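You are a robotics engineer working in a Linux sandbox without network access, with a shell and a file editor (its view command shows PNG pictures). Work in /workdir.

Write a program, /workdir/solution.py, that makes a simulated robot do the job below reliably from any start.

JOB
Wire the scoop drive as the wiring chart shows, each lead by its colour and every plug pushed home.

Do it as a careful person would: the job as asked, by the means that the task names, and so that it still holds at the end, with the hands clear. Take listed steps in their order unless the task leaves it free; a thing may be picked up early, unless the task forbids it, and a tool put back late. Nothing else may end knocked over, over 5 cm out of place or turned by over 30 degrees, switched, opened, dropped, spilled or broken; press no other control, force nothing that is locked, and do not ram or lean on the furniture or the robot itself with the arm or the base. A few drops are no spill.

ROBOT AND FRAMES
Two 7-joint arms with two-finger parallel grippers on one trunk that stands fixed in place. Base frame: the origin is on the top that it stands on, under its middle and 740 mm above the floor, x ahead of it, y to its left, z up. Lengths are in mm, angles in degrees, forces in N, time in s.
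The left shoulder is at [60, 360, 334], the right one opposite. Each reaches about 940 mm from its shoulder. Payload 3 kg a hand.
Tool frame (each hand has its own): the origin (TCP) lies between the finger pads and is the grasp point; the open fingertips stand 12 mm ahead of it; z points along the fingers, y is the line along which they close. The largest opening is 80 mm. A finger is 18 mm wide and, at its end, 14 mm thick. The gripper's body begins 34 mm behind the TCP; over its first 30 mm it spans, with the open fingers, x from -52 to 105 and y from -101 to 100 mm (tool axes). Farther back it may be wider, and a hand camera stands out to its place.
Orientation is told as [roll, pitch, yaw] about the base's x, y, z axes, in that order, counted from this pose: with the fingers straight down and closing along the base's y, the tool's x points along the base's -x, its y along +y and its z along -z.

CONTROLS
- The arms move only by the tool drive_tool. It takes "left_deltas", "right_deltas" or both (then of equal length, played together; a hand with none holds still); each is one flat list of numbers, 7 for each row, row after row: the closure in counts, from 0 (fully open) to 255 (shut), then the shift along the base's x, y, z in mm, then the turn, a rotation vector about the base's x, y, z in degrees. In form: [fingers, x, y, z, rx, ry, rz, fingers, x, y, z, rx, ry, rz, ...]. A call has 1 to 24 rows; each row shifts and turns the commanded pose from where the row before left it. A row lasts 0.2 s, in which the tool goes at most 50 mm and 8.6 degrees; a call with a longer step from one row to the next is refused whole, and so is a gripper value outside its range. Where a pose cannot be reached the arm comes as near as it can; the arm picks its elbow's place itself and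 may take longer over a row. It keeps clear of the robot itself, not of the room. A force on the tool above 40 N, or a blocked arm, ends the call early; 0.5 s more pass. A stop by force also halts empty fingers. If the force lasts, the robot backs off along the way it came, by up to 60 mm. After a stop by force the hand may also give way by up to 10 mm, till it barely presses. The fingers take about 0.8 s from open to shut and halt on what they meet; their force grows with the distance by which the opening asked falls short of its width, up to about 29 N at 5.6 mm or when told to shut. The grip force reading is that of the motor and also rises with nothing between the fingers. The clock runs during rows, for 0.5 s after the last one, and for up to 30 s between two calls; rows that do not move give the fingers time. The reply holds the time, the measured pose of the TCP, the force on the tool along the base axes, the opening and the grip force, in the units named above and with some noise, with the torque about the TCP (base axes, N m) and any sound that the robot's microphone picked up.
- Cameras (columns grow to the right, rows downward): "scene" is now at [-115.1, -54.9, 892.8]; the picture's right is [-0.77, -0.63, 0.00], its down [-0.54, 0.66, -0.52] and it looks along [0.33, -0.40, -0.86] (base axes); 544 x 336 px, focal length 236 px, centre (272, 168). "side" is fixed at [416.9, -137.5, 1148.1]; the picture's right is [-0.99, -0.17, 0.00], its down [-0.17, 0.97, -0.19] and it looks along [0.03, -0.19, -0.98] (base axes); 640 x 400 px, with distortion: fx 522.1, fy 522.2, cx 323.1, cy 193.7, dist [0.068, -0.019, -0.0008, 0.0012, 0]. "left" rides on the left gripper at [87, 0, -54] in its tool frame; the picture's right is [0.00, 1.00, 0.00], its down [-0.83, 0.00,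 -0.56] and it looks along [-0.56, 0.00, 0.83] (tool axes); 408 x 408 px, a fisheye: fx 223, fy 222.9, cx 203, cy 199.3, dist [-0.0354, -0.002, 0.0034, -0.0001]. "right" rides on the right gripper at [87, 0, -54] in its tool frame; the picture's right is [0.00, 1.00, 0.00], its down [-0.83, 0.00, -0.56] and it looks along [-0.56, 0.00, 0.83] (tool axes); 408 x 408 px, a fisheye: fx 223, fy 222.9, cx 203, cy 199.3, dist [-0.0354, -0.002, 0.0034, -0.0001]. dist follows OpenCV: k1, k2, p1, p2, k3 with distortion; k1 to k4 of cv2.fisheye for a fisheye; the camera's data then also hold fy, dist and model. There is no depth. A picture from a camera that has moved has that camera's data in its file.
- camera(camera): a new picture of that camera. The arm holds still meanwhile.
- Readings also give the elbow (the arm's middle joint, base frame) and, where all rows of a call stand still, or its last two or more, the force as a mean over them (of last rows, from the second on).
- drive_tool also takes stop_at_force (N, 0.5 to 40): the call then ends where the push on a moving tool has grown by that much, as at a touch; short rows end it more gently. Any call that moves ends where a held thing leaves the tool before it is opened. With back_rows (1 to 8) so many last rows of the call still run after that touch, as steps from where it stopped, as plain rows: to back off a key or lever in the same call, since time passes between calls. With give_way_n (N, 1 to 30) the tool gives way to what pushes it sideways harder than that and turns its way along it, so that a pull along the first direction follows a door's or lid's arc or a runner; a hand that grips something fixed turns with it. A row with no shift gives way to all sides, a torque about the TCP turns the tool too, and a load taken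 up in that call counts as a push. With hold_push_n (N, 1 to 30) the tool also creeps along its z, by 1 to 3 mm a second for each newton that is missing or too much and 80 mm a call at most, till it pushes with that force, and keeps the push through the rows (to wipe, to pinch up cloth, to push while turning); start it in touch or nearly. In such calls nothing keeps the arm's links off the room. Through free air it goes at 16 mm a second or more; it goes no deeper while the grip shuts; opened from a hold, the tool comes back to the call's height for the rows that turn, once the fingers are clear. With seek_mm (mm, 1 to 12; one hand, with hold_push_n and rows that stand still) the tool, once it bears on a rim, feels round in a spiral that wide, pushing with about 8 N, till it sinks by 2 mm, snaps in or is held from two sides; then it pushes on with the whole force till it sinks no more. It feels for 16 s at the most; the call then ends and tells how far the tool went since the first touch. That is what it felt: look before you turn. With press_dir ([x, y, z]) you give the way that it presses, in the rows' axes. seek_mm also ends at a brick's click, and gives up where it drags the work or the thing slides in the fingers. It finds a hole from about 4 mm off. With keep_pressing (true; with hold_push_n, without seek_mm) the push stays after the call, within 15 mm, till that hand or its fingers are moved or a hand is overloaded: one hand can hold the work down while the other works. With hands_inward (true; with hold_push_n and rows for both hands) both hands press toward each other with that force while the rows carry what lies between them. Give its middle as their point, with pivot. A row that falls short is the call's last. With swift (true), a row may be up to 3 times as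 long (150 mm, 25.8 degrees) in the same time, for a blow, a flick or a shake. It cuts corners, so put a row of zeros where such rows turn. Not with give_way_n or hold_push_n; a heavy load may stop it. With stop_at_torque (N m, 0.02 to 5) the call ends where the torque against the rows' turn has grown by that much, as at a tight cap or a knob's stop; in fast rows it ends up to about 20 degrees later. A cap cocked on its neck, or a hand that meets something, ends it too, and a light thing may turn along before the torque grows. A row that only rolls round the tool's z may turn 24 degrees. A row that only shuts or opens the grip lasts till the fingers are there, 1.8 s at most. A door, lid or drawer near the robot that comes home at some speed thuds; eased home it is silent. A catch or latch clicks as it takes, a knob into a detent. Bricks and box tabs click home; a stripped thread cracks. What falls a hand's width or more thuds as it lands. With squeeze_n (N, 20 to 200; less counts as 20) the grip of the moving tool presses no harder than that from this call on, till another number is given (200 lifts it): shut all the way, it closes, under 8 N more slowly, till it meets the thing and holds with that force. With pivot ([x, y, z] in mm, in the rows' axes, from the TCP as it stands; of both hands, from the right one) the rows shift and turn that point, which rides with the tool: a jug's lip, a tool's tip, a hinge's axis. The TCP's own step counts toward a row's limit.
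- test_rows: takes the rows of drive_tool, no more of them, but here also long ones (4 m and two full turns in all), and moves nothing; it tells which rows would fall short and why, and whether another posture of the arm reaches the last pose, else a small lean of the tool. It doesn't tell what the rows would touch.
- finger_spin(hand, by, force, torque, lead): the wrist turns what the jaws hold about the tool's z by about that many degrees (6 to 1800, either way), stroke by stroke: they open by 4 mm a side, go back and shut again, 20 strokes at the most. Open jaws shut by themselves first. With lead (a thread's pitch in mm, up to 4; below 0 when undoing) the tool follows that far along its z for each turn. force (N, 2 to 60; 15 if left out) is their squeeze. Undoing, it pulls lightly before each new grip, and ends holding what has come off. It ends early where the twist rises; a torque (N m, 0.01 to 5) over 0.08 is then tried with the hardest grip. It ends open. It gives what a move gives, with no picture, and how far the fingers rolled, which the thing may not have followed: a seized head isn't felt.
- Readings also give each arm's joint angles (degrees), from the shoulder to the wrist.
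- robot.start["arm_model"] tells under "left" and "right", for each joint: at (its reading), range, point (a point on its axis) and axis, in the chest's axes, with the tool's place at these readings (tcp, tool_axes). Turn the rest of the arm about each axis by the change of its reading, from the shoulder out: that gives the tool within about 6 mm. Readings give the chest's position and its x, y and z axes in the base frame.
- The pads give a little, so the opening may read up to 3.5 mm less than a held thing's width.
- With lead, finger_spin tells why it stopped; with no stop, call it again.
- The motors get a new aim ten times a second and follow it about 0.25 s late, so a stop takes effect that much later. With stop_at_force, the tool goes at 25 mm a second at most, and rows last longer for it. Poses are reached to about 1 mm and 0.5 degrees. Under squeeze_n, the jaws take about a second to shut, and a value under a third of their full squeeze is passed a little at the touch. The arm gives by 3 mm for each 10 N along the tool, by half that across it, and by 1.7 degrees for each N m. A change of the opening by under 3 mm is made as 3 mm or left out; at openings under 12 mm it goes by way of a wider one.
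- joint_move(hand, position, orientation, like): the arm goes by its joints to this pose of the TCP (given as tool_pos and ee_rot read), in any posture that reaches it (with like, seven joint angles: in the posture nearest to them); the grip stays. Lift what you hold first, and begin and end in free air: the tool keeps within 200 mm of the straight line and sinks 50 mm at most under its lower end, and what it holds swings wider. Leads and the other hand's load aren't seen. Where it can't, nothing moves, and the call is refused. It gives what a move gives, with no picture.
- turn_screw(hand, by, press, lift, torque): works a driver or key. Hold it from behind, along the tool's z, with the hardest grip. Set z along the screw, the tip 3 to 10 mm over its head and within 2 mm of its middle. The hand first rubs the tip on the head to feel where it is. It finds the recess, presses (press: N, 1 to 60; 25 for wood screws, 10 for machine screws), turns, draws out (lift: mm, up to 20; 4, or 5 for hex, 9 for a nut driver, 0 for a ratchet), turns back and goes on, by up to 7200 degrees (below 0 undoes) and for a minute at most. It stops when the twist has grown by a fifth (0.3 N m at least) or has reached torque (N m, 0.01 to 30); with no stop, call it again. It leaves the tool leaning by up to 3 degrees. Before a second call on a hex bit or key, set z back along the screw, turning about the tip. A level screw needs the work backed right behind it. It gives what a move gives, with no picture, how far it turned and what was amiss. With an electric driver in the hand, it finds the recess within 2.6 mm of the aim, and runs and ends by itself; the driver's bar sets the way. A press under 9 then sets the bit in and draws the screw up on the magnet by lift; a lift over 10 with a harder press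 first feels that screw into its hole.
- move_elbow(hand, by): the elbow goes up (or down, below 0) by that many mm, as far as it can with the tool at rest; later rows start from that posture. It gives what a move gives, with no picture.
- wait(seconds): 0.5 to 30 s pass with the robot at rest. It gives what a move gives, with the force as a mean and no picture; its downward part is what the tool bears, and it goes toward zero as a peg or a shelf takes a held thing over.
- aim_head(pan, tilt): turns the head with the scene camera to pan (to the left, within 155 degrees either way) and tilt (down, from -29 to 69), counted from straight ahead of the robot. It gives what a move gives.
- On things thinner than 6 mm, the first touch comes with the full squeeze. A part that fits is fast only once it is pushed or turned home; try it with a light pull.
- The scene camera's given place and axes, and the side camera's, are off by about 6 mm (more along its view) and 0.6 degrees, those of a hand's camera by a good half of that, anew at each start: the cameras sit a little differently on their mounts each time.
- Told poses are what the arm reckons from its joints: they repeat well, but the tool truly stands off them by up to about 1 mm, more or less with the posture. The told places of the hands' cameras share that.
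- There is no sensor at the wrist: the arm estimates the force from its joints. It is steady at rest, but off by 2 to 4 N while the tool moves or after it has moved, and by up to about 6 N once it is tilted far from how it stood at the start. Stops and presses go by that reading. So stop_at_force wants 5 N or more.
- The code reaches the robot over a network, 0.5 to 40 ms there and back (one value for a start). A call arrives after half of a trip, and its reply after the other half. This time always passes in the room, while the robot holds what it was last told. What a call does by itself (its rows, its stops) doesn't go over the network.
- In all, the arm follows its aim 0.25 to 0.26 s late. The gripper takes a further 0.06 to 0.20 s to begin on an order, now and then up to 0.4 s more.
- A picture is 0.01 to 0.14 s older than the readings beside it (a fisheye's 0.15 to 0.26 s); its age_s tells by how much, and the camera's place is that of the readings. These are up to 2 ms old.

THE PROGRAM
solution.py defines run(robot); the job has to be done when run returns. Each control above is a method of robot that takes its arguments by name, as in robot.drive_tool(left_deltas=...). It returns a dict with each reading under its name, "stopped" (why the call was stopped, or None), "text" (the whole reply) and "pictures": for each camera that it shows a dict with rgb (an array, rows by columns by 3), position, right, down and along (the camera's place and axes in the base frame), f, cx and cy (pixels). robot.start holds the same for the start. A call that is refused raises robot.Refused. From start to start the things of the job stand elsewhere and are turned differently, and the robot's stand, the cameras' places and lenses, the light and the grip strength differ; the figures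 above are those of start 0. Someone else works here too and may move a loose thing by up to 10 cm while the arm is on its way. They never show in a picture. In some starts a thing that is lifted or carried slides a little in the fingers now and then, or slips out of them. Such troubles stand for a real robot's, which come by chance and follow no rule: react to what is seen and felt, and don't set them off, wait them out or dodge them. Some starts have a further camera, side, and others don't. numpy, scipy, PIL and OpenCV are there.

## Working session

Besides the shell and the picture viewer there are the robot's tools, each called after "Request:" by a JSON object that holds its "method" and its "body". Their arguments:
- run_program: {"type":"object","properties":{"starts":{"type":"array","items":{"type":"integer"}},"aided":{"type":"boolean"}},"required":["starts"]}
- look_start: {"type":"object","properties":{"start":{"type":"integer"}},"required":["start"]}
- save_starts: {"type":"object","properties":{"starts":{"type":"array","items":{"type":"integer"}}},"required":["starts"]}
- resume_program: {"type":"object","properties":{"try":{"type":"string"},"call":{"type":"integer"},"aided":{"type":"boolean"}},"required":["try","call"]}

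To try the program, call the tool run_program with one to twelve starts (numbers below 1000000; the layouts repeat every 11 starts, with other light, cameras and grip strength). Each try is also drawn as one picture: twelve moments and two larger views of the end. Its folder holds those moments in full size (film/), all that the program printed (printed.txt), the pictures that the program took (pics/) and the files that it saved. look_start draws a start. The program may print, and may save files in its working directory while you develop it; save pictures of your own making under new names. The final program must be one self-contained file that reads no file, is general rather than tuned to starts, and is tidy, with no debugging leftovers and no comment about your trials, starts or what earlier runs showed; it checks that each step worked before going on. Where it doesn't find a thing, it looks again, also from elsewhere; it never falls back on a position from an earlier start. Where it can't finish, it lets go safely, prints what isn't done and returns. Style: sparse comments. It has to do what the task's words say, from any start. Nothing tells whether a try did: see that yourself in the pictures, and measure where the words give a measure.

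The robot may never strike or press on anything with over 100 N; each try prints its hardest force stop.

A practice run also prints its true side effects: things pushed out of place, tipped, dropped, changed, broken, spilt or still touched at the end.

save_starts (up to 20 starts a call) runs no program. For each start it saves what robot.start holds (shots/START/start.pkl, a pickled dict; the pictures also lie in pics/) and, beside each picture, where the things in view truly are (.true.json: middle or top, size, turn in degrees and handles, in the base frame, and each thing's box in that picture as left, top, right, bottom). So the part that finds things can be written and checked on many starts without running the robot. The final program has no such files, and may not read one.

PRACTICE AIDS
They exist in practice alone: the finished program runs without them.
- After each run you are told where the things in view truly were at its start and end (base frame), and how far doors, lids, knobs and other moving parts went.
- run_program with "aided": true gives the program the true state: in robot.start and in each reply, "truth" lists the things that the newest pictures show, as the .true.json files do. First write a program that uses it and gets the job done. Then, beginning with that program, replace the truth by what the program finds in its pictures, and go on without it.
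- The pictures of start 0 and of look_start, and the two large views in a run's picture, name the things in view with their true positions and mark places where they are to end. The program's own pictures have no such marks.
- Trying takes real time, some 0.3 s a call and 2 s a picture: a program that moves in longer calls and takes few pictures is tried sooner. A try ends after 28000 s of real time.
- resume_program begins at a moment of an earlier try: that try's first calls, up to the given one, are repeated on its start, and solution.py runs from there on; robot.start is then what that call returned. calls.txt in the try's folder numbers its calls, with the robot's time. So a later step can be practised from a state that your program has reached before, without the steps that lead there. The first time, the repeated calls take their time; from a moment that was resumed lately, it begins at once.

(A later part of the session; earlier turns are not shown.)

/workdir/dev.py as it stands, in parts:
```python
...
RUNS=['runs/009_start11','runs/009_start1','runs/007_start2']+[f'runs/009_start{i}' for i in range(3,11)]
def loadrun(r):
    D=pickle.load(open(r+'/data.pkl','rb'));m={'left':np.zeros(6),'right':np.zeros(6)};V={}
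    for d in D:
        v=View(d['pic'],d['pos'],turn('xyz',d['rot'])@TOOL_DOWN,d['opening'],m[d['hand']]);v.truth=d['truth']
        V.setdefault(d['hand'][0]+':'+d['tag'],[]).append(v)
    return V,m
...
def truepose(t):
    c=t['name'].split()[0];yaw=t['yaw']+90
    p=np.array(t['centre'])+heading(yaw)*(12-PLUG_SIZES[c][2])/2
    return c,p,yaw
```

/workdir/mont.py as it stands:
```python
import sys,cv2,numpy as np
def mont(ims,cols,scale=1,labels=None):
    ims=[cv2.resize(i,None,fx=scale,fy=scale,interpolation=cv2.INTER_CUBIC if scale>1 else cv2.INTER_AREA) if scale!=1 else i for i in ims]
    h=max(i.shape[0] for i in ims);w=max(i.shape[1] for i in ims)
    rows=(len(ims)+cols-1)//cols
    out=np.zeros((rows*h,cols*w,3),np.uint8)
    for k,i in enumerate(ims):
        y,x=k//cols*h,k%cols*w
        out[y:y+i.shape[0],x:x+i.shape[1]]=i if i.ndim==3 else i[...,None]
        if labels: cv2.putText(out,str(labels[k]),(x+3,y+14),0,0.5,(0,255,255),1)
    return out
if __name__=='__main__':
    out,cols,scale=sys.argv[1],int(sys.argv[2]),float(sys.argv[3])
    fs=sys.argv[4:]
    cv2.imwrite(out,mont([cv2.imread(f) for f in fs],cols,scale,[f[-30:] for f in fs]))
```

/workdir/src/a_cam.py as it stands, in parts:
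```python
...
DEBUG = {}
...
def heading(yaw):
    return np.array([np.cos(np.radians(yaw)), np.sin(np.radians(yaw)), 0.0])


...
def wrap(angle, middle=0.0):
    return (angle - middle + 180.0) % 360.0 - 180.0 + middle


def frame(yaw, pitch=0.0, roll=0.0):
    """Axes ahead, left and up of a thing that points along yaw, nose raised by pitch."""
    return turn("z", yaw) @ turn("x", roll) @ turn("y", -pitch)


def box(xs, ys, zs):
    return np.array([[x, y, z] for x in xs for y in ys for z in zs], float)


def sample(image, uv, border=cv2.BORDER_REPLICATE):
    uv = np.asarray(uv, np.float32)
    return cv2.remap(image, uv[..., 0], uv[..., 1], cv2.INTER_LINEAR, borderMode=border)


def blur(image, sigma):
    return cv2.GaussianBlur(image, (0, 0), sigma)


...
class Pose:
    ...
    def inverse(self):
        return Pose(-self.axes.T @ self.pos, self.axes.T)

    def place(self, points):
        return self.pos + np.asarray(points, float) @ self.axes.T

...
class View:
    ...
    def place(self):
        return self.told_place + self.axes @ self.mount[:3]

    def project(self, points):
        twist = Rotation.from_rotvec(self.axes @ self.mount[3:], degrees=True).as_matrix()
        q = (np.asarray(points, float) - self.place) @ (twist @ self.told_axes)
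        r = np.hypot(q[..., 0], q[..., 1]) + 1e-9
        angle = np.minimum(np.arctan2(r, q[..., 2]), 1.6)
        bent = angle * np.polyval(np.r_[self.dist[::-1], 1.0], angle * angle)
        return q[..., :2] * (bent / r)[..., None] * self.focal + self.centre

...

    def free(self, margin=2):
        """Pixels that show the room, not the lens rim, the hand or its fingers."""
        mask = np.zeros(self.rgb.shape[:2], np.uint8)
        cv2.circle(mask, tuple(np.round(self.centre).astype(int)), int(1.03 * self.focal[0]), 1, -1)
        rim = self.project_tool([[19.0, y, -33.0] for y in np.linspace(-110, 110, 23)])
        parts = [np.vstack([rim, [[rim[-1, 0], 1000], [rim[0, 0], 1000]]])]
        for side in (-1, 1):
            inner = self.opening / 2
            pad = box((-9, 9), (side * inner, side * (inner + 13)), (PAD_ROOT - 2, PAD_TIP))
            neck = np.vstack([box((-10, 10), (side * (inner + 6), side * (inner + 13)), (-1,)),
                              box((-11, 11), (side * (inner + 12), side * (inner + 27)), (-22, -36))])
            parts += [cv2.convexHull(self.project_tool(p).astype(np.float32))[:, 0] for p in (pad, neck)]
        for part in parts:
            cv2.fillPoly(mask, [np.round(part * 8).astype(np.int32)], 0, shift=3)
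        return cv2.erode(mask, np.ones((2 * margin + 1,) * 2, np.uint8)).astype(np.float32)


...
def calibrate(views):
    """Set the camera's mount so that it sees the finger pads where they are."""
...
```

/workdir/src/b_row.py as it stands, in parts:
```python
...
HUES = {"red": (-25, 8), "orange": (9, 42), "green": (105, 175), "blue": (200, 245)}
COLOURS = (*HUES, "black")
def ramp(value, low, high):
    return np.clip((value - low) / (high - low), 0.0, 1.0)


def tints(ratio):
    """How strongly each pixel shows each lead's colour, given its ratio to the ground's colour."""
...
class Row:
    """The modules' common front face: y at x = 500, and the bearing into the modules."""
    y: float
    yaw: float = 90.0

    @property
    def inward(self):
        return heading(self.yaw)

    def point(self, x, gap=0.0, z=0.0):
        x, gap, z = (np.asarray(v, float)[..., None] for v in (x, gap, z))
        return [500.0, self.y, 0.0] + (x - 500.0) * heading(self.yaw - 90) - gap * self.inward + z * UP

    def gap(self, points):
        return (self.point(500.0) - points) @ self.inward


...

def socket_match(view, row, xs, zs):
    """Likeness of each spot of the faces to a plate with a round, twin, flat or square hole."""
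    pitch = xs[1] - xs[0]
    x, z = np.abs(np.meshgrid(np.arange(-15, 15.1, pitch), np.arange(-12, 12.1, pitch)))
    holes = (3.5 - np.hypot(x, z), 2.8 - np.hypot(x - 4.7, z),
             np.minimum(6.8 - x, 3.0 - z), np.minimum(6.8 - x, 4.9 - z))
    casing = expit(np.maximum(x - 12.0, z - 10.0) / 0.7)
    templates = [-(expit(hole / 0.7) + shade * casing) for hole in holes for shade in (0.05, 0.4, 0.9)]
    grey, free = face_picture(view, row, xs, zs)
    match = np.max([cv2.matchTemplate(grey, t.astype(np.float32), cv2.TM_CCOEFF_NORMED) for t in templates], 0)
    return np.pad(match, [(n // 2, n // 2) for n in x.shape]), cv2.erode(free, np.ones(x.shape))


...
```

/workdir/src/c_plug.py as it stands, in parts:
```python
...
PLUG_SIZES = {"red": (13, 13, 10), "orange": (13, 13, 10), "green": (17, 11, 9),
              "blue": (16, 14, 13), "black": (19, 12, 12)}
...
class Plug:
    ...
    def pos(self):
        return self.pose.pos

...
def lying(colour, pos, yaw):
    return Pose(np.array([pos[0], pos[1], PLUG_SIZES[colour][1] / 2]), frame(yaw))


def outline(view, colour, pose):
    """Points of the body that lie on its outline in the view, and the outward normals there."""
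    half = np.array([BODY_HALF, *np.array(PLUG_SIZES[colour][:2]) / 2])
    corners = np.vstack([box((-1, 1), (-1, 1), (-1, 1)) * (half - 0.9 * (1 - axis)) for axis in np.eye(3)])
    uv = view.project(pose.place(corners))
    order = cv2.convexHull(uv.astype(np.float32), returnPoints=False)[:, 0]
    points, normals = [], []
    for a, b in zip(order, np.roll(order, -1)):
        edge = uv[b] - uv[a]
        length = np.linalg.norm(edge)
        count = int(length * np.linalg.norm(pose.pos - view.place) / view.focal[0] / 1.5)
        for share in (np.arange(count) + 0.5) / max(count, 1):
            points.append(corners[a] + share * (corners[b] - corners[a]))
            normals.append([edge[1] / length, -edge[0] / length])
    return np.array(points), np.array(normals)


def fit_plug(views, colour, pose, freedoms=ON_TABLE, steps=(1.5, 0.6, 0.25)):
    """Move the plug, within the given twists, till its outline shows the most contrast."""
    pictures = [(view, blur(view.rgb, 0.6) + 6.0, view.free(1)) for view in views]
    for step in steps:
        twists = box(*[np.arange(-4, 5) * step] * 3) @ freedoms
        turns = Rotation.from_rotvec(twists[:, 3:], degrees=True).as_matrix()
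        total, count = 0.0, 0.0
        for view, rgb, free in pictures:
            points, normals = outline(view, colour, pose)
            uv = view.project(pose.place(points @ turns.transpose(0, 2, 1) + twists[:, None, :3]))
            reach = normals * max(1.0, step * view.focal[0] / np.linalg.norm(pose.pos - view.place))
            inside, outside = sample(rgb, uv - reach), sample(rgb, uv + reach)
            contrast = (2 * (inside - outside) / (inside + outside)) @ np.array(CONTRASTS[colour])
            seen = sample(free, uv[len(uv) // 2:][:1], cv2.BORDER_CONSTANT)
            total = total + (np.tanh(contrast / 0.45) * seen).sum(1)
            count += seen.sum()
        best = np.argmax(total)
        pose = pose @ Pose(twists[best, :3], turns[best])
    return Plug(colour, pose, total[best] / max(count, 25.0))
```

```bash
cd /workdir && python - <<'E'
s=open('src/c_plug.py').read()
s=s.replace('''    pictures = [(view, blur(view.rgb, 0.6) + 6.0, view.free(1)) for view in views]
''','''    pictures = []
    for view in views:
        rgb, free = blur(view.rgb, 0.6), view.free(1)
        others = tints(rgb / np.median(rgb[free > 0], 0))
        own = 1 - sum(others[name] for name in HUES if name != colour).clip(0, 1)
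        pictures.append((view, rgb + 6.0, free, own))
''')
s=s.replace('for view, rgb, free in pictures','for view, rgb, free, own in pictures')
s=s.replace('''            seen = sample(free, uv[len(uv) // 2:][:1], cv2.BORDER_CONSTANT)
            total = total + (np.tanh(contrast / 0.45) * seen).sum(1)''','''            seen = sample(free, uv[None, len(uv) // 2], cv2.BORDER_CONSTANT)
            total = total + (np.tanh(contrast / 0.45) * sample(own, uv - 2 * reach) * seen).sum(1)''')
s+='''

def ground_ratio(rgb, weight, reach):
    """Each pixel over the colour of the plain ground near it; reach is in pixels."""
    small_rgb, small_weight = (cv2.resize(a, None, fx=0.25, fy=0.25, interpolation=cv2.INTER_AREA)
                               for a in (rgb + 1, weight))
    ground = np.median(small_rgb[small_weight >= 0.5 * small_weight.max()], 0)
    for least in (0.45, 0.7, 0.85):
        ratio = small_rgb / ground
        plain = small_weight * ramp(ratio.mean(2), least - 0.1, least) * (np.ptp(ratio, axis=2) < 0.2) + 1e-5
        ground = blur(plain[..., None] * small_rgb, reach / 4) / blur(plain, reach / 4)[..., None]
    return rgb / cv2.resize(ground, rgb.shape[1::-1])


class Plan:
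    """Map of the leads' colours on the table in front of the modules."""
    PITCH, WEST, HEIGHT = 1.5, -70.0, 5.0

    def __init__(self, views, row):
        self.views, self.row = views, row
        xs, gaps = np.arange(self.WEST, 1050.0, self.PITCH), np.arange(0.0, 345.0, self.PITCH)
        self.points = row.point(xs[None], gaps[:, None], self.HEIGHT)
        layers, weights = [], []
        for view in views:
            uv = view.project(self.points)
            ranges = np.linalg.norm(self.points - view.place, axis=2)
            free = sample(view.free(), uv, cv2.BORDER_CONSTANT) * (gaps > 3)[:, None]
            free *= ranges < min(4.0 * view.place[2], 560.0)
            found = tints(ground_ratio(sample(view.rgb, uv), free, 22))
            layers.append(np.array([found[name] for name in COLOURS]))
            weights.append(free * (560.0 / ranges) ** 8)
        total = np.sum(weights, 0)
        self.seen = (total > 0.5).astype(np.float32)
        mixed = sum(layer * weight for layer, weight in zip(layers, weights)) / (total + 1e-3)
        self.tint = dict(zip(COLOURS, mixed.astype(np.float32)))

    def read(self, layer, points):
        """Values of a layer at points of the table."""
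        along = (points - self.row.point(self.WEST)) @ heading(self.row.yaw - 90)
        uv = np.stack([along, self.row.gap(points)], -1) / self.PITCH
        return sample(layer, uv.reshape(-1, uv.shape[-2], 2), cv2.BORDER_CONSTANT).reshape(along.shape)

    def best_outline(self, colour, centre):
        """The pose near the centre at which a body, bare on three sides, trails a cable."""
        half = PLUG_SIZES[colour][0] / 2
        parts = ((box(np.linspace(-10, 10, 5), np.linspace(2 - half, half - 2, 4), [0]), 1.0),
                 (box(np.linspace(-12, 12, 5), (-half - 5, half + 5), [0]), -0.7),
                 (box((20, 25), (-4, 0, 4), [0]), -0.5),
                 (box((-18, -22, -26, -30), [0], [0]), 0.4),
                 (box((-22, -27), (-9, 9), [0]), -0.3))
        yaws = np.arange(0.0, 360.0, 10.0)
        spots = centre + box(*[np.arange(-8.0, 8.1, 2.0)] * 2, [0])
        axes = np.array([frame(yaw).T for yaw in yaws])
        score = sum(weight * self.read(self.tint[colour], spots[:, None, None] + points @ axes).mean(2)
                    for points, weight in parts)
        i, j = np.unravel_index(np.argmax(score), score.shape)
        return Plug(colour, lying(colour, spots[i], yaws[j]), score[i, j])

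    def plugs(self, colour, most=2):
        """The loose plugs of one colour, the surest first."""
        tint = self.tint[colour]
        blob = blur(tint, 4.0 / self.PITCH) - blur(tint, 14.0 / self.PITCH)
        peaks = np.argwhere((blob == ndimage.maximum_filter(blob, 13)) & (blob > 0.25))
        peaks = sorted(map(tuple, peaks), key=lambda peak: -blob[peak])[:12]
        found = []
        for rough in sorted((self.best_outline(colour, self.points[p]) for p in peaks), key=lambda p: -p.score):
            if rough.score < 0.45 or any(np.linalg.norm(rough.pos - p.pos) < 14 for p in found):
                continue
            views = [v for v in self.views if v.shows(rough.pos)]
            if views:
                view = min(views, key=lambda v: np.linalg.norm(v.place - rough.pos))
                plug = fit_plug([view], colour, rough.pose, steps=(1.2, 0.4))
                DEBUG.setdefault("cands", []).append((colour, plug, rough.score))
                if plug.score > 0.42:
                    found.append(Plug(colour, plug.pose, plug.score + rough.score))
        return sorted(found, key=lambda p: -p.score)[:most]
'''
open('src/c_plug.py','w').write(s)
a=open('src/a_cam.py').read()
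a=a.replace('''    def free(self, margin=2):''','''    def shows(self, point):
        return sample(self.free(), self.project([[point]]), cv2.BORDER_CONSTANT)[0, 0] > 0.5

    def free(self, margin=2):''')
open('src/a_cam.py','w').write(a)
E
cat >> dev.py <<'E'
def planpic(P,plugs=()):
    t=P.tint;im=np.dstack([t['blue']+t['black'],t['green']+t['black']+.55*t['orange'],t['red']+t['orange']+t['black']]).clip(0,1)*215+40*P.seen[...,None]
    im=im.astype(np.uint8).copy()
    for p in plugs:
        q=[np.array([(x-P.row.point(P.WEST))@heading(P.row.yaw-90),P.row.gap(x)])/P.PITCH for x in (p.pos,p.pose.place([35,0,0]))]
        cv2.arrowedLine(im,*[tuple(np.round(u).astype(int)) for u in q],(255,0,255),1)
    return im
E
cat > t.py <<'E'
from dev import *
import time
ims=[];good=[];bad=[]
for r in RUNS:
    V,m=loadrun(r);calibrate(V['r:c80']+V['r:c20'])
    row=Row(-200. if 'start2' in r else -150.)
    S=V['r:s0']+V['r:s1']+V['r:s2'];t0=time.time()
    P=Plan(S,row);t1=time.time();DEBUG['cands']=[]
    pl=[p for c in COLOURS for p in P.plugs(c)]
    T={(t['name'],*t['centre']):truepose(t) for v in S for t in v.truth if 'plug' in t['name']}.values()
    for c,p,rs in DEBUG['cands']:
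        ok=[t for t in T if t[0]==c and np.linalg.norm(t[1]-p.pos)<10 and abs(wrap(t[2]-p.yaw))<20]
        (good if ok else bad).append((r[-2:],c,p.pos.round(),round(p.yaw),round(float(rs),2),round(float(p.score),2)))
    print(r,'%.1f %.1f'%(t1-t0,time.time()-t1),'missed',[(t[0],t[1][:2].round()) for t in T if not any(p.colour==t[0] and np.linalg.norm(t[1]-p.pos)<10 for p in pl)])
    ims.append(planpic(P,pl))
print('bad',*bad,sep='\n');print('good low',*sorted(good,key=lambda g:g[4]+g[5])[:8],sep='\n')
cv2.imwrite('v/a.png',mont(ims[:8],2,.9))
E
python t.py
```

```text
runs/009_start11 0.3 3.7 missed [('red', array([ -14., -255.])), ('orange', array([  84., -225.]))]
runs/009_start1 0.3 3.9 missed []
runs/007_start2 0.3 3.7 missed []
runs/009_start3 0.3 3.0 missed [('red', array([ -10., -205.]))]
runs/009_start4 0.3 3.0 missed []
runs/009_start5 0.3 2.7 missed []
runs/009_start6 0.4 3.1 missed []
runs/009_start7 0.2 4.3 missed []
runs/009_start8 0.3 3.4 missed []
runs/009_start9 0.3 4.0 missed []
runs/009_start10 0.3 3.5 missed []
bad
('11', 'red', array([   5., -255.,    6.]), -18, 0.75, 0.52)
('11', 'orange', array([  93., -230.,    6.]), 165, 1.35, 0.65)
('11', 'orange', array([ 338., -260.,    6.]), 177, 0.78, 0.27)
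('11', 'orange', array([ 278., -244.,    6.]), 174, 0.7, 0.2)
('11', 'orange', array([ 295., -236.,    6.]), -3, 0.69, 0.22)
('11', 'orange', array([ 145., -240.,    6.]), -11, 0.69, 0.34)
('11', 'orange', array([ 183., -251.,    6.]), 161, 0.66, 0.27)
('11', 'orange', array([ 209., -252.,    6.]), -18, 0.65, 0.27)
('11', 'blue', array([ 532., -428.,    7.]), 175, 0.7, 0.29)
('11', 'blue', array([ 636., -412.,    7.]), -5, 0.7, 0.29)
('11', 'blue', array([ 380., -384.,    7.]), -5, 0.69, 0.28)
('11', 'blue', array([ 287., -395.,    7.]), -4, 0.68, 0.27)
('11', 'blue', array([ 305., -407.,    7.]), 179, 0.66, 0.29)
('11', 'blue', array([ 489., -422.,    7.]), -10, 0.65, 0.28)
('11', 'blue', array([ 470., -421.,    7.]), 168, 0.64, 0.29)
('11', 'blue', array([ 440., -398.,    7.]), 166, 0.63, 0.29)
('11', 'blue', array([ 522., -428.,    7.]), -7, 0.63, 0.29)
('11', 'blue', array([ 403., -388.,    7.]), -16, 0.61, 0.26)
('11', 'black', array([ 818., -289.,    6.]), 179, 0.92, 0.52)
('11', 'black', array([ 888., -464.,    6.]), 91, 0.85, 0.56)
('11', 'black', array([ 888., -489.,    6.]), -87, 0.75, 0.34)
('11', 'black', array([ 527., -222.,    6.]), 170, 0.64, 0.28)
('11', 'black', array([ 596., -208.,    6.]), -6, 0.63, 0.29)
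('11', 'black', array([ 527., -222.,    6.]), 169, 0.63, 0.28)
('11', 'black', array([ 698., -274.,    6.]), 171, 0.63, 0.32)
('11', 'black', array([ 731., -278.,    6.]), -6, 0.62, 0.29)
('11', 'black', array([ 889., -151.,    6.]), 16, 0.59, 0.23)
('t1', 'red', array([ 481., -315.,    6.]), -169, 0.71, 0.33)
('t1', 'red', array([ 273., -396.,    6.]), 23, 0.66, 0.36)
('t1', 'orange', array([ 504., -225.,    6.]), 30, 0.96, 0.45)
('t1', 'orange', array([ 538., -234.,    6.]), 0, 0.79, 0.26)
('t1', 'orange', array([ 355., -258.,    6.]), 9, 0.79, 0.29)
('t1', 'orange', array([ 560., -217.,    6.]), -171, 0.78, 0.47)
('t1', 'orange', array([ 414., -260.,    6.]), -172, 0.76, 0.27)
('t1', 'orange', array([ 355., -259.,    6.]), 9, 0.75, 0.29)
('t1', 'blue', array([ 537., -365.,    7.]), -2, 0.67, 0.28)
('t1', 'blue', array([ 490., -389.,    7.]), 25, 0.67, 0.28)
('t1', 'blue', array([ 759., -361.,    7.]), -166, 0.67, 0.26)
('t1', 'blue', array([ 783., -357.,    7.]), 4, 0.67, 0.27)
('t1', 'blue', array([ 429., -401.,    7.]), 1, 0.66, 0.28)
('t1', 'blue', array([ 512., -366.,    7.]), -166, 0.66, 0.27)
('t1', 'blue', array([ 599., -387.,    7.]), 164, 0.64, 0.29)
('t1', 'blue', array([ 696., -387.,    7.]), 12, 0.64, 0.28)
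('t1', 'blue', array([ 729., -366.,    7.]), 11, 0.63, 0.27)
('t1', 'blue', array([ 538., -366.,    7.]), -6, 0.61, 0.28)
('t1', 'black', array([ 902., -462.,    6.]), 92, 0.94, 0.54)
('t1', 'black', array([ 855., -182.,    6.]), -159, 0.94, 0.79)
('t1', 'black', array([ 902., -492.,    6.]), -92, 0.82, 0.38)
('t1', 'black', array([ 805., -197.,    6.]), -176, 0.69, 0.31)
('t1', 'black', array([ 607., -187.,    6.]), 164, 0.68, 0.18)
('t1', 'black', array([ 552., -220.,    6.]), -173, 0.64, 0.39)
('t1', 'black', array([ 551., -220.,    6.]), -173, 0.64, 0.39)
('t1', 'black', array([ 761., -208.,    6.]), -162, 0.64, 0.27)
('t1', 'black', array([ 700., -215.,    6.]), -171, 0.6, 0.28)
('t2', 'red', array([ 376., -444.,    6.]), 177, 0.74, 0.32)
('t2', 'red', array([ 336., -459.,    6.]), -176, 0.73, 0.36)
('t2', 'red', array([ 376., -444.,    6.]), -3, 0.71, 0.32)
('t2', 'orange', array([ 409., -264.,    6.]), -170, 0.78, 0.26)
('t2', 'orange', array([ 344., -248.,    6.]), 8, 0.75, 0.28)
('t2', 'orange', array([ 385., -266.,    6.]), 174, 0.73, 0.28)
('t2', 'orange', array([ 224., -271.,    6.]), -10, 0.7, 0.26)
('t2', 'orange', array([ 272., -288.,    6.]), -166, 0.69, 0.25)
('t2', 'orange', array([ 257., -277.,    6.]), 2, 0.68, 0.28)
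('t2', 'orange', array([ 239., -285.,    6.]), -9, 0.67, 0.27)
('t2', 'orange', array([ 285., -284.,    6.]), -156, 0.66, 0.26)
('t2', 'blue', array([ 379., -466.,    7.]), 8, 0.74, 0.27)
('t2', 'blue', array([ 358., -468.,    7.]), 2, 0.73, 0.27)
('t2', 'blue', array([ 706., -437.,    7.]), -176, 0.71, 0.29)
('t2', 'blue', array([ 543., -458.,    7.]), -8, 0.66, 0.26)
('t2', 'blue', array([ 428., -449.,    7.]), -147, 0.66, 0.29)
('t2', 'blue', array([ 607., -462.,    7.]), 4, 0.65, 0.27)
('t2', 'blue', array([ 516., -438.,    7.]), -11, 0.64, 0.28)
('t2', 'blue', array([ 462., -429.,    7.]), -5, 0.64, 0.29)
('t2', 'blue', array([ 683., -454.,    7.]), -171, 0.63, 0.28)
('t2', 'blue', array([ 593., -462.,    7.]), 178, 0.62, 0.28)
('t2', 'black', array([ 882., -515.,    6.]), 94, 1.05, 0.54)
('t2', 'black', array([ 883., -533.,    6.]), -91, 0.87, 0.35)
('t2', 'black', array([ 731., -320.,    6.]), -162, 0.79, 0.36)
('t2', 'black', array([ 676., -322.,    6.]), 171, 0.72, 0.29)
('t2', 'black', array([ 706., -325.,    6.]), -168, 0.71, 0.32)
('t2', 'black', array([ 777., -285.,    6.]), -163, 0.63, 0.3)
('t2', 'black', array([ 643., -310.,    6.]), 162, 0.6, 0.3)
('t3', 'red', array([   3., -207.,    6.]), 170, 1.21, 0.73)
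('t3', 'red', array([ 196., -226.,    6.]), -176, 0.49, 0.23)
('t3', 'orange', array([ 365., -282.,    6.]), 161, 0.73, 0.25)
('t3', 'orange', array([ 371., -284.,    6.]), 165, 0.7, 0.28)
('t3', 'orange', array([ 327., -248.,    6.]), 164, 0.62, 0.27)
('t3', 'orange', array([ 207., -222.,    6.]), -29, 0.61, 0.24)
('t3', 'orange', array([ 289., -239.,    6.]), -174, 0.59, 0.21)
('t3', 'blue', array([ 252., -365.,    7.]), -2, 0.67, 0.25)
('t3', 'blue', array([ 341., -349.,    7.]), 11, 0.65, 0.24)
('t3', 'blue', array([ 609., -358.,    7.]), -180, 0.65, 0.27)
('t3', 'blue', array([ 495., -383.,    7.]), 178, 0.64, 0.28)
('t3', 'blue', array([ 442., -381.,    7.]), 170, 0.62, 0.27)
('t3', 'blue', array([ 353., -349.,    7.]), -1, 0.61, 0.27)
('t3', 'blue', array([ 291., -377.,    7.]), -169, 0.6, 0.26)
('t3', 'blue', array([ 485., -382.,    7.]), 177, 0.6, 0.27)
('t3', 'blue', array([ 544., -365.,    7.]), 6, 0.6, 0.28)
('t3', 'blue', array([ 394., -356.,    7.]), -10, 0.58, 0.25)
('t3', 'black', array([ 886., -464.,    6.]), 93, 0.85, 0.53)
('t3', 'black', array([ 788., -258.,    6.]), 6, 0.64, 0.3)
('t3', 'black', array([ 878., -209.,    6.]), -178, 0.63, 0.28)
('t3', 'black', array([ 618., -249.,    6.]), -5, 0.63, 0.28)
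('t3', 'black', array([ 777., -260.,    6.]), 0, 0.63, 0.31)
('t3', 'black', array([ 620., -250.,    6.]), -6, 0.63, 0.3)
('t3', 'black', array([ 687., -232.,    6.]), 9, 0.62, 0.3)
('t3', 'black', array([ 878., -208.,    6.]), -179, 0.62, 0.29)
('t4', 'orange', array([ 385., -227.,    6.]), 170, 0.8, 0.24)
('t4', 'orange', array([ 424., -217.,    6.]), 171, 0.73, 0.23)
('t4', 'orange', array([ 368., -220.,    6.]), 157, 0.65, 0.22)
('t4', 'blue', array([ 368., -355.,    7.]), -180, 0.65, 0.24)
('t4', 'blue', array([ 620., -324.,    7.]), -164, 0.64, 0.24)
('t4', 'blue', array([ 454., -378.,    7.]), 179, 0.63, 0.24)
('t4', 'blue', array([ 416., -360.,    7.]), 173, 0.63, 0.25)
('t4', 'blue', array([ 415., -360.,    7.]), 173, 0.63, 0.25)
('t4', 'blue', array([ 532., -364.,    7.]), 22, 0.62, 0.25)
('t4', 'blue', array([ 470., -377.,    7.]), 6, 0.61, 0.26)
('t4', 'blue', array([ 509., -372.,    7.]), 13, 0.61, 0.25)
('t4', 'blue', array([ 289., -390.,    7.]), -169, 0.61, 0.25)
('t4', 'blue', array([ 574., -345.,    7.]), -159, 0.58, 0.26)
('t4', 'black', array([ 884., -463.,    6.]), 95, 1.07, 0.53)
('t4', 'black', array([ 884., -481.,    6.]), -97, 0.84, 0.34)
('t4', 'black', array([ 131., -406.,    6.]), -126, 0.78, 0.31)
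('t4', 'black', array([ 573., -204.,    6.]), -6, 0.64, 0.28)
('t4', 'black', array([ 652., -192.,    6.]), -6, 0.59, 0.25)
('t4', 'black', array([ 637., -193.,    6.]), 179, 0.58, 0.25)
('t4', 'black', array([ 812., -202.,    6.]), -173, 0.57, 0.27)
('t4', 'black', array([ 791., -226.,    6.]), 4, 0.56, 0.28)
('t5', 'orange', array([ 376., -191.,    6.]), -165, 0.61, 0.19)
('t5', 'orange', array([ 328., -175.,    6.]), 167, 0.55, 0.18)
('t5', 'blue', array([ 608., -375.,    7.]), -178, 0.67, 0.18)
('t5', 'blue', array([ 559., -379.,    7.]), -175, 0.59, 0.31)
('t5', 'blue', array([ 375., -386.,    7.]), 172, 0.59, 0.25)
('t5', 'blue', array([ 404., -378.,    7.]), -8, 0.58, 0.23)
('t5', 'blue', array([ 474., -400.,    7.]), 176, 0.52, 0.24)
('t5', 'black', array([ 883., -462.,    6.]), 89, 0.92, 0.51)
('t5', 'black', array([ 649., -356.,    6.]), 164, 0.87, 0.36)
('t5', 'black', array([ 882., -482.,    6.]), -94, 0.76, 0.31)
('t5', 'black', array([ 662., -360.,    6.]), -12, 0.76, 0.43)
('t5', 'black', array([ 604., -357.,    6.]), 169, 0.6, 0.32)
('t5', 'black', array([ 759., -368.,    6.]), -178, 0.59, 0.29)
('t5', 'black', array([ 515., -359.,    6.]), 4, 0.59, 0.31)
('t5', 'black', array([ 419., -154.,    6.]), -178, 0.48, 0.29)
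('t6', 'orange', array([ 413., -184.,    6.]), -164, 0.73, 0.2)
('t6', 'blue', array([ 361., -396.,    7.]), -4, 0.7, 0.27)
('t6', 'blue', array([ 716., -422.,    7.]), 178, 0.7, 0.25)
('t6', 'blue', array([ 705., -410.,    7.]), -178, 0.69, 0.26)
('t6', 'blue', array([ 376., -409.,    7.]), -2, 0.66, 0.26)
('t6', 'blue', array([ 616., -429.,    7.]), 3, 0.64, 0.26)
('t6', 'blue', array([ 682., -412.,    7.]), -174, 0.63, 0.27)
('t6', 'blue', array([ 561., -424.,    7.]), -7, 0.62, 0.25)
('t6', 'blue', array([ 469., -387.,    7.]), -16, 0.62, 0.24)
('t6', 'blue', array([ 617., -429.,    7.]), 3, 0.6, 0.26)
('t6', 'blue', array([ 513., -398.,    7.]), 166, 0.58, 0.25)
('t6', 'black', array([ 880., -463.,    6.]), 87, 0.77, 0.52)
('t6', 'black', array([ 881., -489.,    6.]), -94, 0.74, 0.37)
('t6', 'black', array([ 815., -158.,    6.]), -168, 0.68, 0.25)
('t6', 'black', array([ 458., -157.,    6.]), -4, 0.63, 0.25)
('t6', 'black', array([ 872., -214.,    6.]), -180, 0.61, 0.26)
('t6', 'black', array([ 631., -267.,    6.]), 7, 0.59, 0.29)
('t6', 'black', array([ 786., -255.,    6.]), -175, 0.59, 0.29)
('t6', 'black', array([ 844., -221.,    6.]), -166, 0.57, 0.27)
('t7', 'red', array([ 373., -404.,    6.]), -31, 0.76, 0.34)
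('t7', 'red', array([ 322., -365.,    6.]), 172, 0.75, 0.37)
('t7', 'red', array([ 342., -372.,    6.]), 150, 0.73, 0.35)
('t7', 'red', array([ 395., -412.,    6.]), -8, 0.73, 0.39)
('t7', 'red', array([ 456., -406.,    6.]), -15, 0.72, 0.34)
('t7', 'red', array([ 300., -365.,    6.]), -169, 0.7, 0.34)
('t7', 'orange', array([ 433., -211.,    6.]), 171, 0.81, 0.24)
('t7', 'orange', array([ 472., -214.,    6.]), 170, 0.78, 0.2)
('t7', 'orange', array([ 388., -199.,    6.]), 169, 0.74, 0.24)
('t7', 'orange', array([ 241., -194.,    6.]), -1, 0.74, 0.25)
('t7', 'orange', array([ 415., -223.,    6.]), 164, 0.73, 0.27)
('t7', 'orange', array([ 284., -210.,    6.]), -20, 0.71, 0.28)
('t7', 'orange', array([ 349., -198.,    6.]), -164, 0.71, 0.27)
('t7', 'orange', array([ 262., -200.,    6.]), -15, 0.7, 0.24)
('t7', 'orange', array([ 323., -225.,    6.]), -164, 0.68, 0.26)
('t7', 'blue', array([ 536., -419.,    7.]), 171, 0.7, 0.38)
('t7', 'blue', array([ 668., -419.,    7.]), 177, 0.7, 0.29)
('t7', 'blue', array([ 340., -386.,    7.]), 2, 0.7, 0.32)
('t7', 'blue', array([ 314., -384.,    7.]), -4, 0.69, 0.26)
('t7', 'blue', array([ 550., -421.,    7.]), -7, 0.68, 0.29)
('t7', 'blue', array([ 657., -407.,    7.]), 179, 0.68, 0.32)
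('t7', 'blue', array([ 489., -409.,    7.]), -27, 0.67, 0.33)
('t7', 'blue', array([ 391., -377.,    7.]), -167, 0.66, 0.3)
('t7', 'blue', array([ 602., -408.,    7.]), -175, 0.65, 0.31)
('t7', 'blue', array([ 582., -423.,    7.]), 5, 0.65, 0.3)
('t7', 'black', array([ 882., -463.,    6.]), 90, 0.75, 0.54)
('t7', 'black', array([ 759., -273.,    6.]), 0, 0.67, 0.32)
('t7', 'black', array([ 491., -273.,    6.]), 176, 0.65, 0.3)
('t7', 'black', array([ 736., -273.,    6.]), -174, 0.65, 0.31)
('t7', 'black', array([ 662., -295.,    6.]), 174, 0.65, 0.29)
('t7', 'black', array([ 521., -275.,    6.]), 5, 0.64, 0.32)
('t7', 'black', array([ 706., -294.,    6.]), 6, 0.63, 0.3)
('t7', 'black', array([ 552., -248.,    6.]), 7, 0.62, 0.3)
('t8', 'orange', array([ 348., -276.,    6.]), -169, 0.79, 0.29)
('t8', 'orange', array([ 255., -252.,    6.]), -177, 0.74, 0.23)
('t8', 'orange', array([ 289., -257.,    6.]), 175, 0.7, 0.31)
('t8', 'orange', array([ 221., -258.,    6.]), -172, 0.7, 0.27)
('t8', 'orange', array([ 218., -258.,    6.]), -180, 0.68, 0.28)
('t8', 'orange', array([ 153., -211.,    6.]), 146, 0.63, 0.28)
('t8', 'orange', array([ 175., -230.,    6.]), 128, 0.61, 0.28)
('t8', 'blue', array([ 554., -393.,    7.]), -180, 0.69, 0.3)
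('t8', 'blue', array([ 312., -367.,    7.]), 177, 0.69, 0.31)
('t8', 'blue', array([ 543., -393.,    7.]), 176, 0.69, 0.3)
('t8', 'blue', array([ 342., -366.,    7.]), 11, 0.68, 0.28)
('t8', 'blue', array([ 646., -376.,    7.]), -4, 0.67, 0.29)
('t8', 'blue', array([ 639., -377.,    7.]), -180, 0.67, 0.29)
('t8', 'blue', array([ 492., -385.,    7.]), -8, 0.67, 0.31)
('t8', 'blue', array([ 563., -393.,    7.]), 4, 0.67, 0.3)
('t8', 'blue', array([ 453., -360.,    7.]), 162, 0.66, 0.28)
('t8', 'blue', array([ 609., -391.,    7.]), -1, 0.66, 0.3)
('t8', 'black', array([ 881., -461.,    6.]), 90, 0.92, 0.56)
('t8', 'black', array([ 880., -486.,    6.]), -93, 0.81, 0.34)
('t8', 'black', array([ 835., -250.,    6.]), 172, 0.65, 0.32)
('t8', 'black', array([ 566., -269.,    6.]), 179, 0.65, 0.31)
('t8', 'black', array([ 787., -274.,    6.]), 5, 0.64, 0.31)
('t8', 'black', array([ 732., -276.,    6.]), -179, 0.62, 0.31)
('t8', 'black', array([ 743., -278.,    6.]), -178, 0.62, 0.32)
('t9', 'red', array([ 289., -272.,    6.]), 171, 0.64, 0.29)
('t9', 'orange', array([ 370., -259.,    6.]), 172, 0.74, 0.28)
('t9', 'orange', array([ 175., -218.,    6.]), -3, 0.73, 0.27)
('t9', 'orange', array([ 292., -226.,    6.]), -174, 0.72, 0.25)
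('t9', 'orange', array([ 402., -249.,    6.]), 173, 0.72, 0.27)
('t9', 'orange', array([ 344., -236.,    6.]), 160, 0.71, 0.25)
('t9', 'orange', array([ 356., -256.,    6.]), -21, 0.7, 0.25)
('t9', 'orange', array([ 291., -226.,    6.]), 6, 0.69, 0.25)
('t9', 'orange', array([ 232., -239.,    6.]), 168, 0.67, 0.25)
('t9', 'blue', array([ 382., -408.,    7.]), 1, 0.7, 0.29)
('t9', 'blue', array([ 416., -405.,    7.]), -169, 0.69, 0.29)
('t9', 'blue', array([ 472., -374.,    7.]), 8, 0.69, 0.3)
('t9', 'blue', array([ 734., -367.,    7.]), 7, 0.68, 0.28)
('t9', 'blue', array([ 558., -396.,    7.]), 165, 0.67, 0.28)
('t9', 'blue', array([ 468., -374.,    7.]), -169, 0.66, 0.32)
('t9', 'blue', array([ 622., -399.,    7.]), -1, 0.66, 0.29)
('t9', 'blue', array([ 533., -379.,    7.]), 172, 0.66, 0.29)
('t9', 'blue', array([ 573., -398.,    7.]), -6, 0.66, 0.29)
('t9', 'blue', array([ 489., -373.,    7.]), -4, 0.65, 0.29)
('t9', 'black', array([ 883., -462.,    6.]), 91, 0.89, 0.55)
('t9', 'black', array([ 883., -489.,    6.]), -89, 0.75, 0.33)
('t9', 'black', array([ 755., -235.,    6.]), -168, 0.66, 0.3)
('t9', 'black', array([ 524., -304.,    6.]), 8, 0.65, 0.34)
('t9', 'black', array([ 635., -275.,    6.]), -156, 0.64, 0.28)
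('t9', 'black', array([ 661., -283.,    6.]), 2, 0.63, 0.31)
('t9', 'black', array([ 659., -284.,    6.]), -1, 0.63, 0.3)
('t9', 'black', array([ 496., -293.,    6.]), 17, 0.63, 0.31)
('10', 'red', array([ 254., -202.,    6.]), -178, 0.74, 0.22)
('10', 'red', array([ 183., -219.,    6.]), -13, 0.69, 0.33)
('10', 'orange', array([ 373., -288.,    6.]), 164, 0.79, 0.29)
('10', 'orange', array([ 296., -240.,    6.]), -2, 0.78, 0.23)
('10', 'orange', array([ 265., -244.,    6.]), -173, 0.76, 0.27)
('10', 'orange', array([ 340., -256.,    6.]), -23, 0.76, 0.29)
('10', 'orange', array([ 203., -216.,    6.]), -25, 0.75, 0.22)
('10', 'orange', array([ 241., -252.,    6.]), 166, 0.74, 0.28)
('10', 'orange', array([ 241., -252.,    6.]), 166, 0.73, 0.28)
('10', 'orange', array([ 173., -202.,    6.]), -13, 0.72, 0.23)
('10', 'blue', array([ 427., -382.,    7.]), 2, 0.7, 0.29)
('10', 'blue', array([ 658., -414.,    7.]), 4, 0.69, 0.28)
('10', 'blue', array([ 641., -414.,    7.]), 179, 0.69, 0.3)
('10', 'blue', array([ 745., -402.,    7.]), 170, 0.69, 0.28)
('10', 'blue', array([ 391., -380.,    7.]), -8, 0.68, 0.3)
('10', 'blue', array([ 561., -399.,    7.]), 154, 0.68, 0.29)
('10', 'blue', array([ 597., -408.,    7.]), 167, 0.68, 0.28)
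('10', 'blue', array([ 660., -414.,    7.]), 2, 0.67, 0.29)
('10', 'blue', array([ 452., -364.,    7.]), -167, 0.67, 0.3)
('10', 'blue', array([ 545., -379.,    7.]), 162, 0.67, 0.26)
('10', 'black', array([ 884., -461.,    6.]), 93, 0.96, 0.54)
('10', 'black', array([ 885., -482.,    6.]), -90, 0.78, 0.36)
('10', 'black', array([ 721., -245.,    6.]), -174, 0.65, 0.28)
('10', 'black', array([ 503., -234.,    6.]), -164, 0.65, 0.3)
('10', 'black', array([ 504., -234.,    6.]), -164, 0.64, 0.3)
('10', 'black', array([ 472., -260.,    6.]), -3, 0.64, 0.31)
('10', 'black', array([ 540., -231.,    6.]), 176, 0.63, 0.3)
('10', 'black', array([ 561., -236.,    6.]), -7, 0.63, 0.32)
('10', 'black', array([ 642., -271.,    6.]), -4, 0.62, 0.32)
good low
('t5', 'green', array([ 564., -373.,    6.]), -161, 1.15, 0.54)
('t4', 'red', array([  -5., -200.,    6.]), 165, 1.06, 0.66)
('t2', 'green', array([ 765., -311.,    6.]), -1, 1.18, 0.59)
('t3', 'green', array([ 425., -232.,    6.]), 166, 1.1, 0.68)
('t6', 'green', array([ 492., -308.,    6.]), -179, 1.16, 0.66)
('t2', 'green', array([ 395., -338.,    6.]), 174, 1.16, 0.67)
('t5', 'orange', array([ 421., -180.,    6.]), -1, 1.2, 0.64)
('t1', 'black', array([ 493., -212.,    6.]), -175, 1.17, 0.68)
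```

View /workdir/v/a.png

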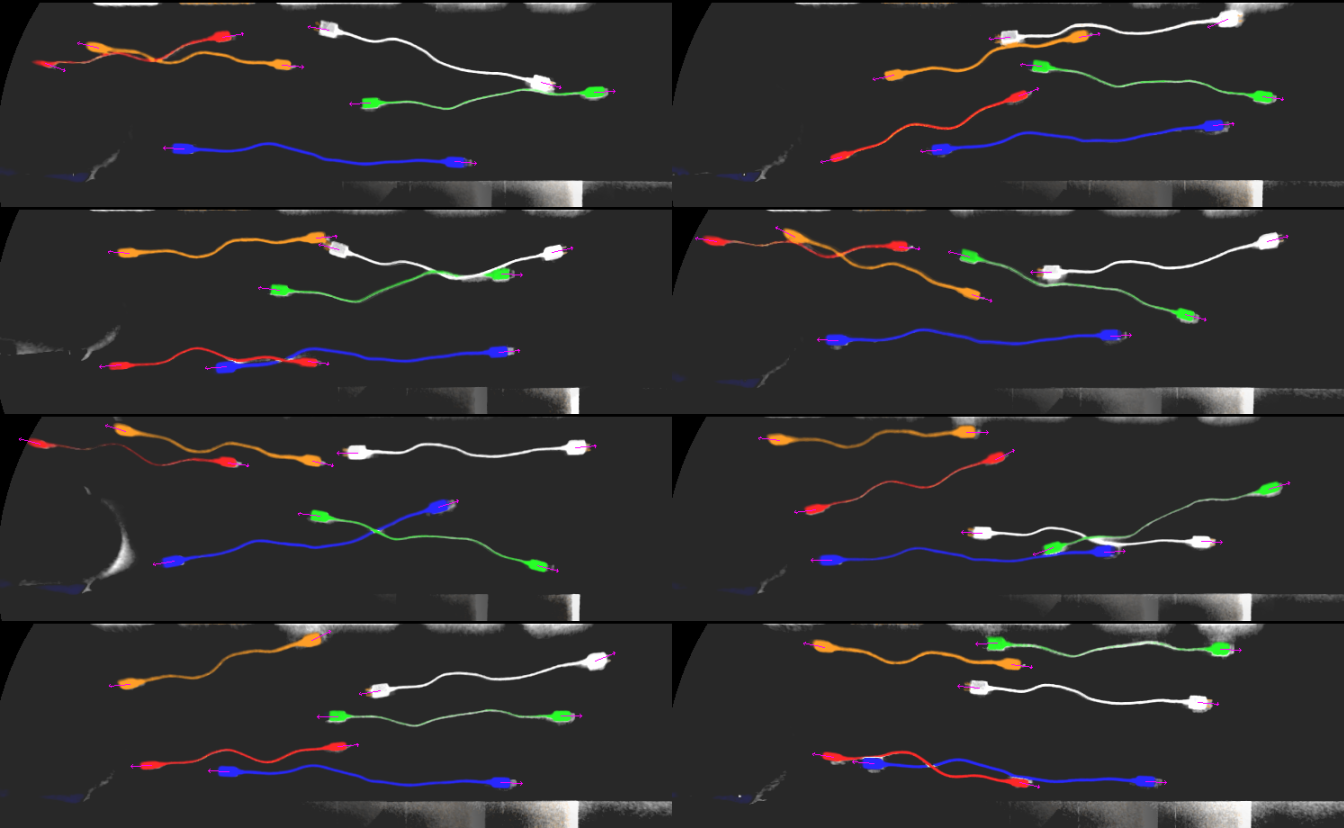

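```bash
cd /workdir && python - <<'E'
s=open('src/c_plug.py').read()
s=s.replace('''    return np.array(points), np.array(normals)
''','''    across = np.cross([1.0, 0.0, 0.0], pose.inverse().place(view.place))
    across /= np.linalg.norm(across)
    for back, radius in zip(np.linspace(15.0, 27.0, 9), np.linspace(3.8, 2.4, 9)):
        for side in (across, -across):
            point = side * radius - [back, 0.0, 0.0]
            on, out = view.project(pose.place([point, point + side]))
            if cv2.pointPolygonTest(uv[order].astype(np.float32), tuple(on), True) < -1.0:
                points.append(point)
                normals.append((out - on) / np.linalg.norm(out - on))
    return np.array(points), np.array(normals)
''')
s=s.replace('"""Points of the body that lie','"""Points of the plug that lie')
s=s.replace('xs, gaps = np.arange(self.WEST, 1050.0, self.PITCH), np.arange(0.0, 345.0, self.PITCH)','xs, gaps = np.arange(self.WEST, 1050.0, self.PITCH), np.arange(0.0, row.depth, self.PITCH)')
i=s.index('        found = []\n        for rough in')
s=s[:i]+'''        found = []
        for rough in sorted((self.best_outline(colour, self.points[p]) for p in peaks), key=lambda p: -p.score):
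            views = [v for v in self.views if v.shows(rough.pos)]
            if rough.score < 0.8 or not views or any(np.linalg.norm(rough.pos - p.pos) < 14 for p in found):
                continue
            view = min(views, key=lambda v: np.linalg.norm(v.place - rough.pos))
            plug = max((fit_plug([view], colour, lying(colour, rough.pos, rough.yaw + flip), steps=(1.3, 0.4))
                        for flip in (0, 180)), key=lambda p: p.score)
            DEBUG.setdefault("cands", []).append((colour, plug, rough.score))
            if plug.score > 0.5:
                found.append(Plug(colour, plug.pose, plug.score + rough.score))
        return sorted(found, key=lambda p: -p.score)[:most]
'''
s=s.replace('(blob > 0.25))','(blob > 0.3))').replace('-blob[peak])[:12]','-blob[peak])[:8]')
open('src/c_plug.py','w').write(s)
s=open('src/b_row.py').read()
s=s.replace('''    """The modules' common front face: y at x = 500, and the bearing into the modules."""
    y: float
    yaw: float = 90.0
''','''    """The modules' front face: y at x = 500, the bearing into them, the depth of table before them."""
    y: float
    yaw: float = 90.0
    depth: float = 0.0
''')
s=s.replace('''def socket_match(''','''def table_depth(views, row):
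    """How far from the face the table ends: its longest edge."""
    gaps = np.arange(150.0, 460.0, 1.5)
    steps = []
    for view in views:
        uv = view.project(row.point(view.place[0] + np.arange(-150.0, 150.0, 3.0)[None], gaps[:, None]))
        grey = blur(np.log(sample(view.rgb, uv) + 8), 1.5)
        free = sample(view.free(6), uv, cv2.BORDER_CONSTANT)
        before, after = (np.roll(grey, k, 0) for k in (7, -7))
        steps.append(np.abs(after - before).sum(2) * free + np.abs(np.gradient(grey, axis=0)).sum(2) * free * 3)
    step = np.percentile(np.hstack(steps), 30, axis=1)[8:-8]
    return gaps[8 + np.argmax(step)] if step.max() > 0.25 else gaps[-1]


def socket_match(''')
open('src/b_row.py','w').write(s)
E
cat > t.py <<'E'
from dev import *
import time
ims=[];good=[];bad=[]
for r in RUNS:
    V,m=loadrun(r);calibrate(V['r:c80']+V['r:c20'])
    row=Row(-200. if 'start2' in r else -150.)
    S=V['r:s0']+V['r:s1']+V['r:s2'];t0=time.time();row.depth=table_depth(S,row)
    P=Plan(S,row);t1=time.time();DEBUG['cands']=[]
    pl=[p for c in COLOURS for p in P.plugs(c)]
    T={(t['name'],*t['centre']):truepose(t) for v in S for t in v.truth if 'plug' in t['name']}.values()
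    for c,p,rs in DEBUG['cands']:
        ok=[t for t in T if t[0]==c and np.linalg.norm(t[1]-p.pos)<10 and abs(wrap(t[2]-p.yaw))<20]
        (good if ok else bad).append((r[-2:],c,p.pos.round(),round(p.yaw),round(float(rs),2),round(float(p.score),2)))
    print(r,row.depth,'%.1f %.1f'%(t1-t0,time.time()-t1),'missed',[(t[0],t[1][:2].round()) for t in T if not any(p.colour==t[0] and np.linalg.norm(t[1]-p.pos)<10 for p in pl)])
print('bad',*bad[:15],sep='\n');print('good low',*sorted(good,key=lambda g:g[5])[:5],sep='\n')
E
python t.py
```

```text
runs/009_start11 300.0 0.4 2.4 missed [('red', array([ -14., -255.]))]
runs/009_start1 298.5 0.3 2.3 missed []
runs/007_start2 300.0 0.2 2.4 missed []
runs/009_start3 298.5 0.2 2.3 missed [('red', array([ -10., -205.]))]
runs/009_start4 297.0 0.2 1.8 missed []
runs/009_start5 298.5 0.3 1.7 missed []
runs/009_start6 298.5 0.3 2.0 missed []
runs/009_start7 298.5 0.2 2.3 missed []
runs/009_start8 297.0 0.3 2.2 missed []
runs/009_start9 297.0 0.3 2.2 missed []
runs/009_start10 297.0 0.2 2.5 missed []
bad
('11', 'black', array([ 819., -289.,    6.]), -163, 0.92, 0.45)
('t1', 'orange', array([ 495., -228.,    6.]), -175, 0.96, 0.49)
('t3', 'red', array([   2., -207.,    6.]), 175, 1.21, 0.72)
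('t4', 'red', array([  -3., -200.,    6.]), -15, 1.06, 0.64)
('t5', 'black', array([ 650., -357.,    6.]), 154, 0.87, 0.44)
('t7', 'orange', array([ 432., -212.,    6.]), 0, 0.81, 0.35)
('10', 'red', array([ -11., -183.,    6.]), -13, 1.16, 0.77)
good low
('t2', 'green', array([ 764., -311.,    6.]), 0, 1.18, 0.56)
('t5', 'green', array([ 564., -373.,    6.]), -163, 1.14, 0.58)
('11', 'orange', array([  91., -228.,    6.]), 172, 1.35, 0.6)
('t3', 'orange', array([ 133., -198.,    6.]), 159, 1.32, 0.61)
('t5', 'orange', array([ 108., -193.,    6.]), 179, 1.31, 0.63)
```

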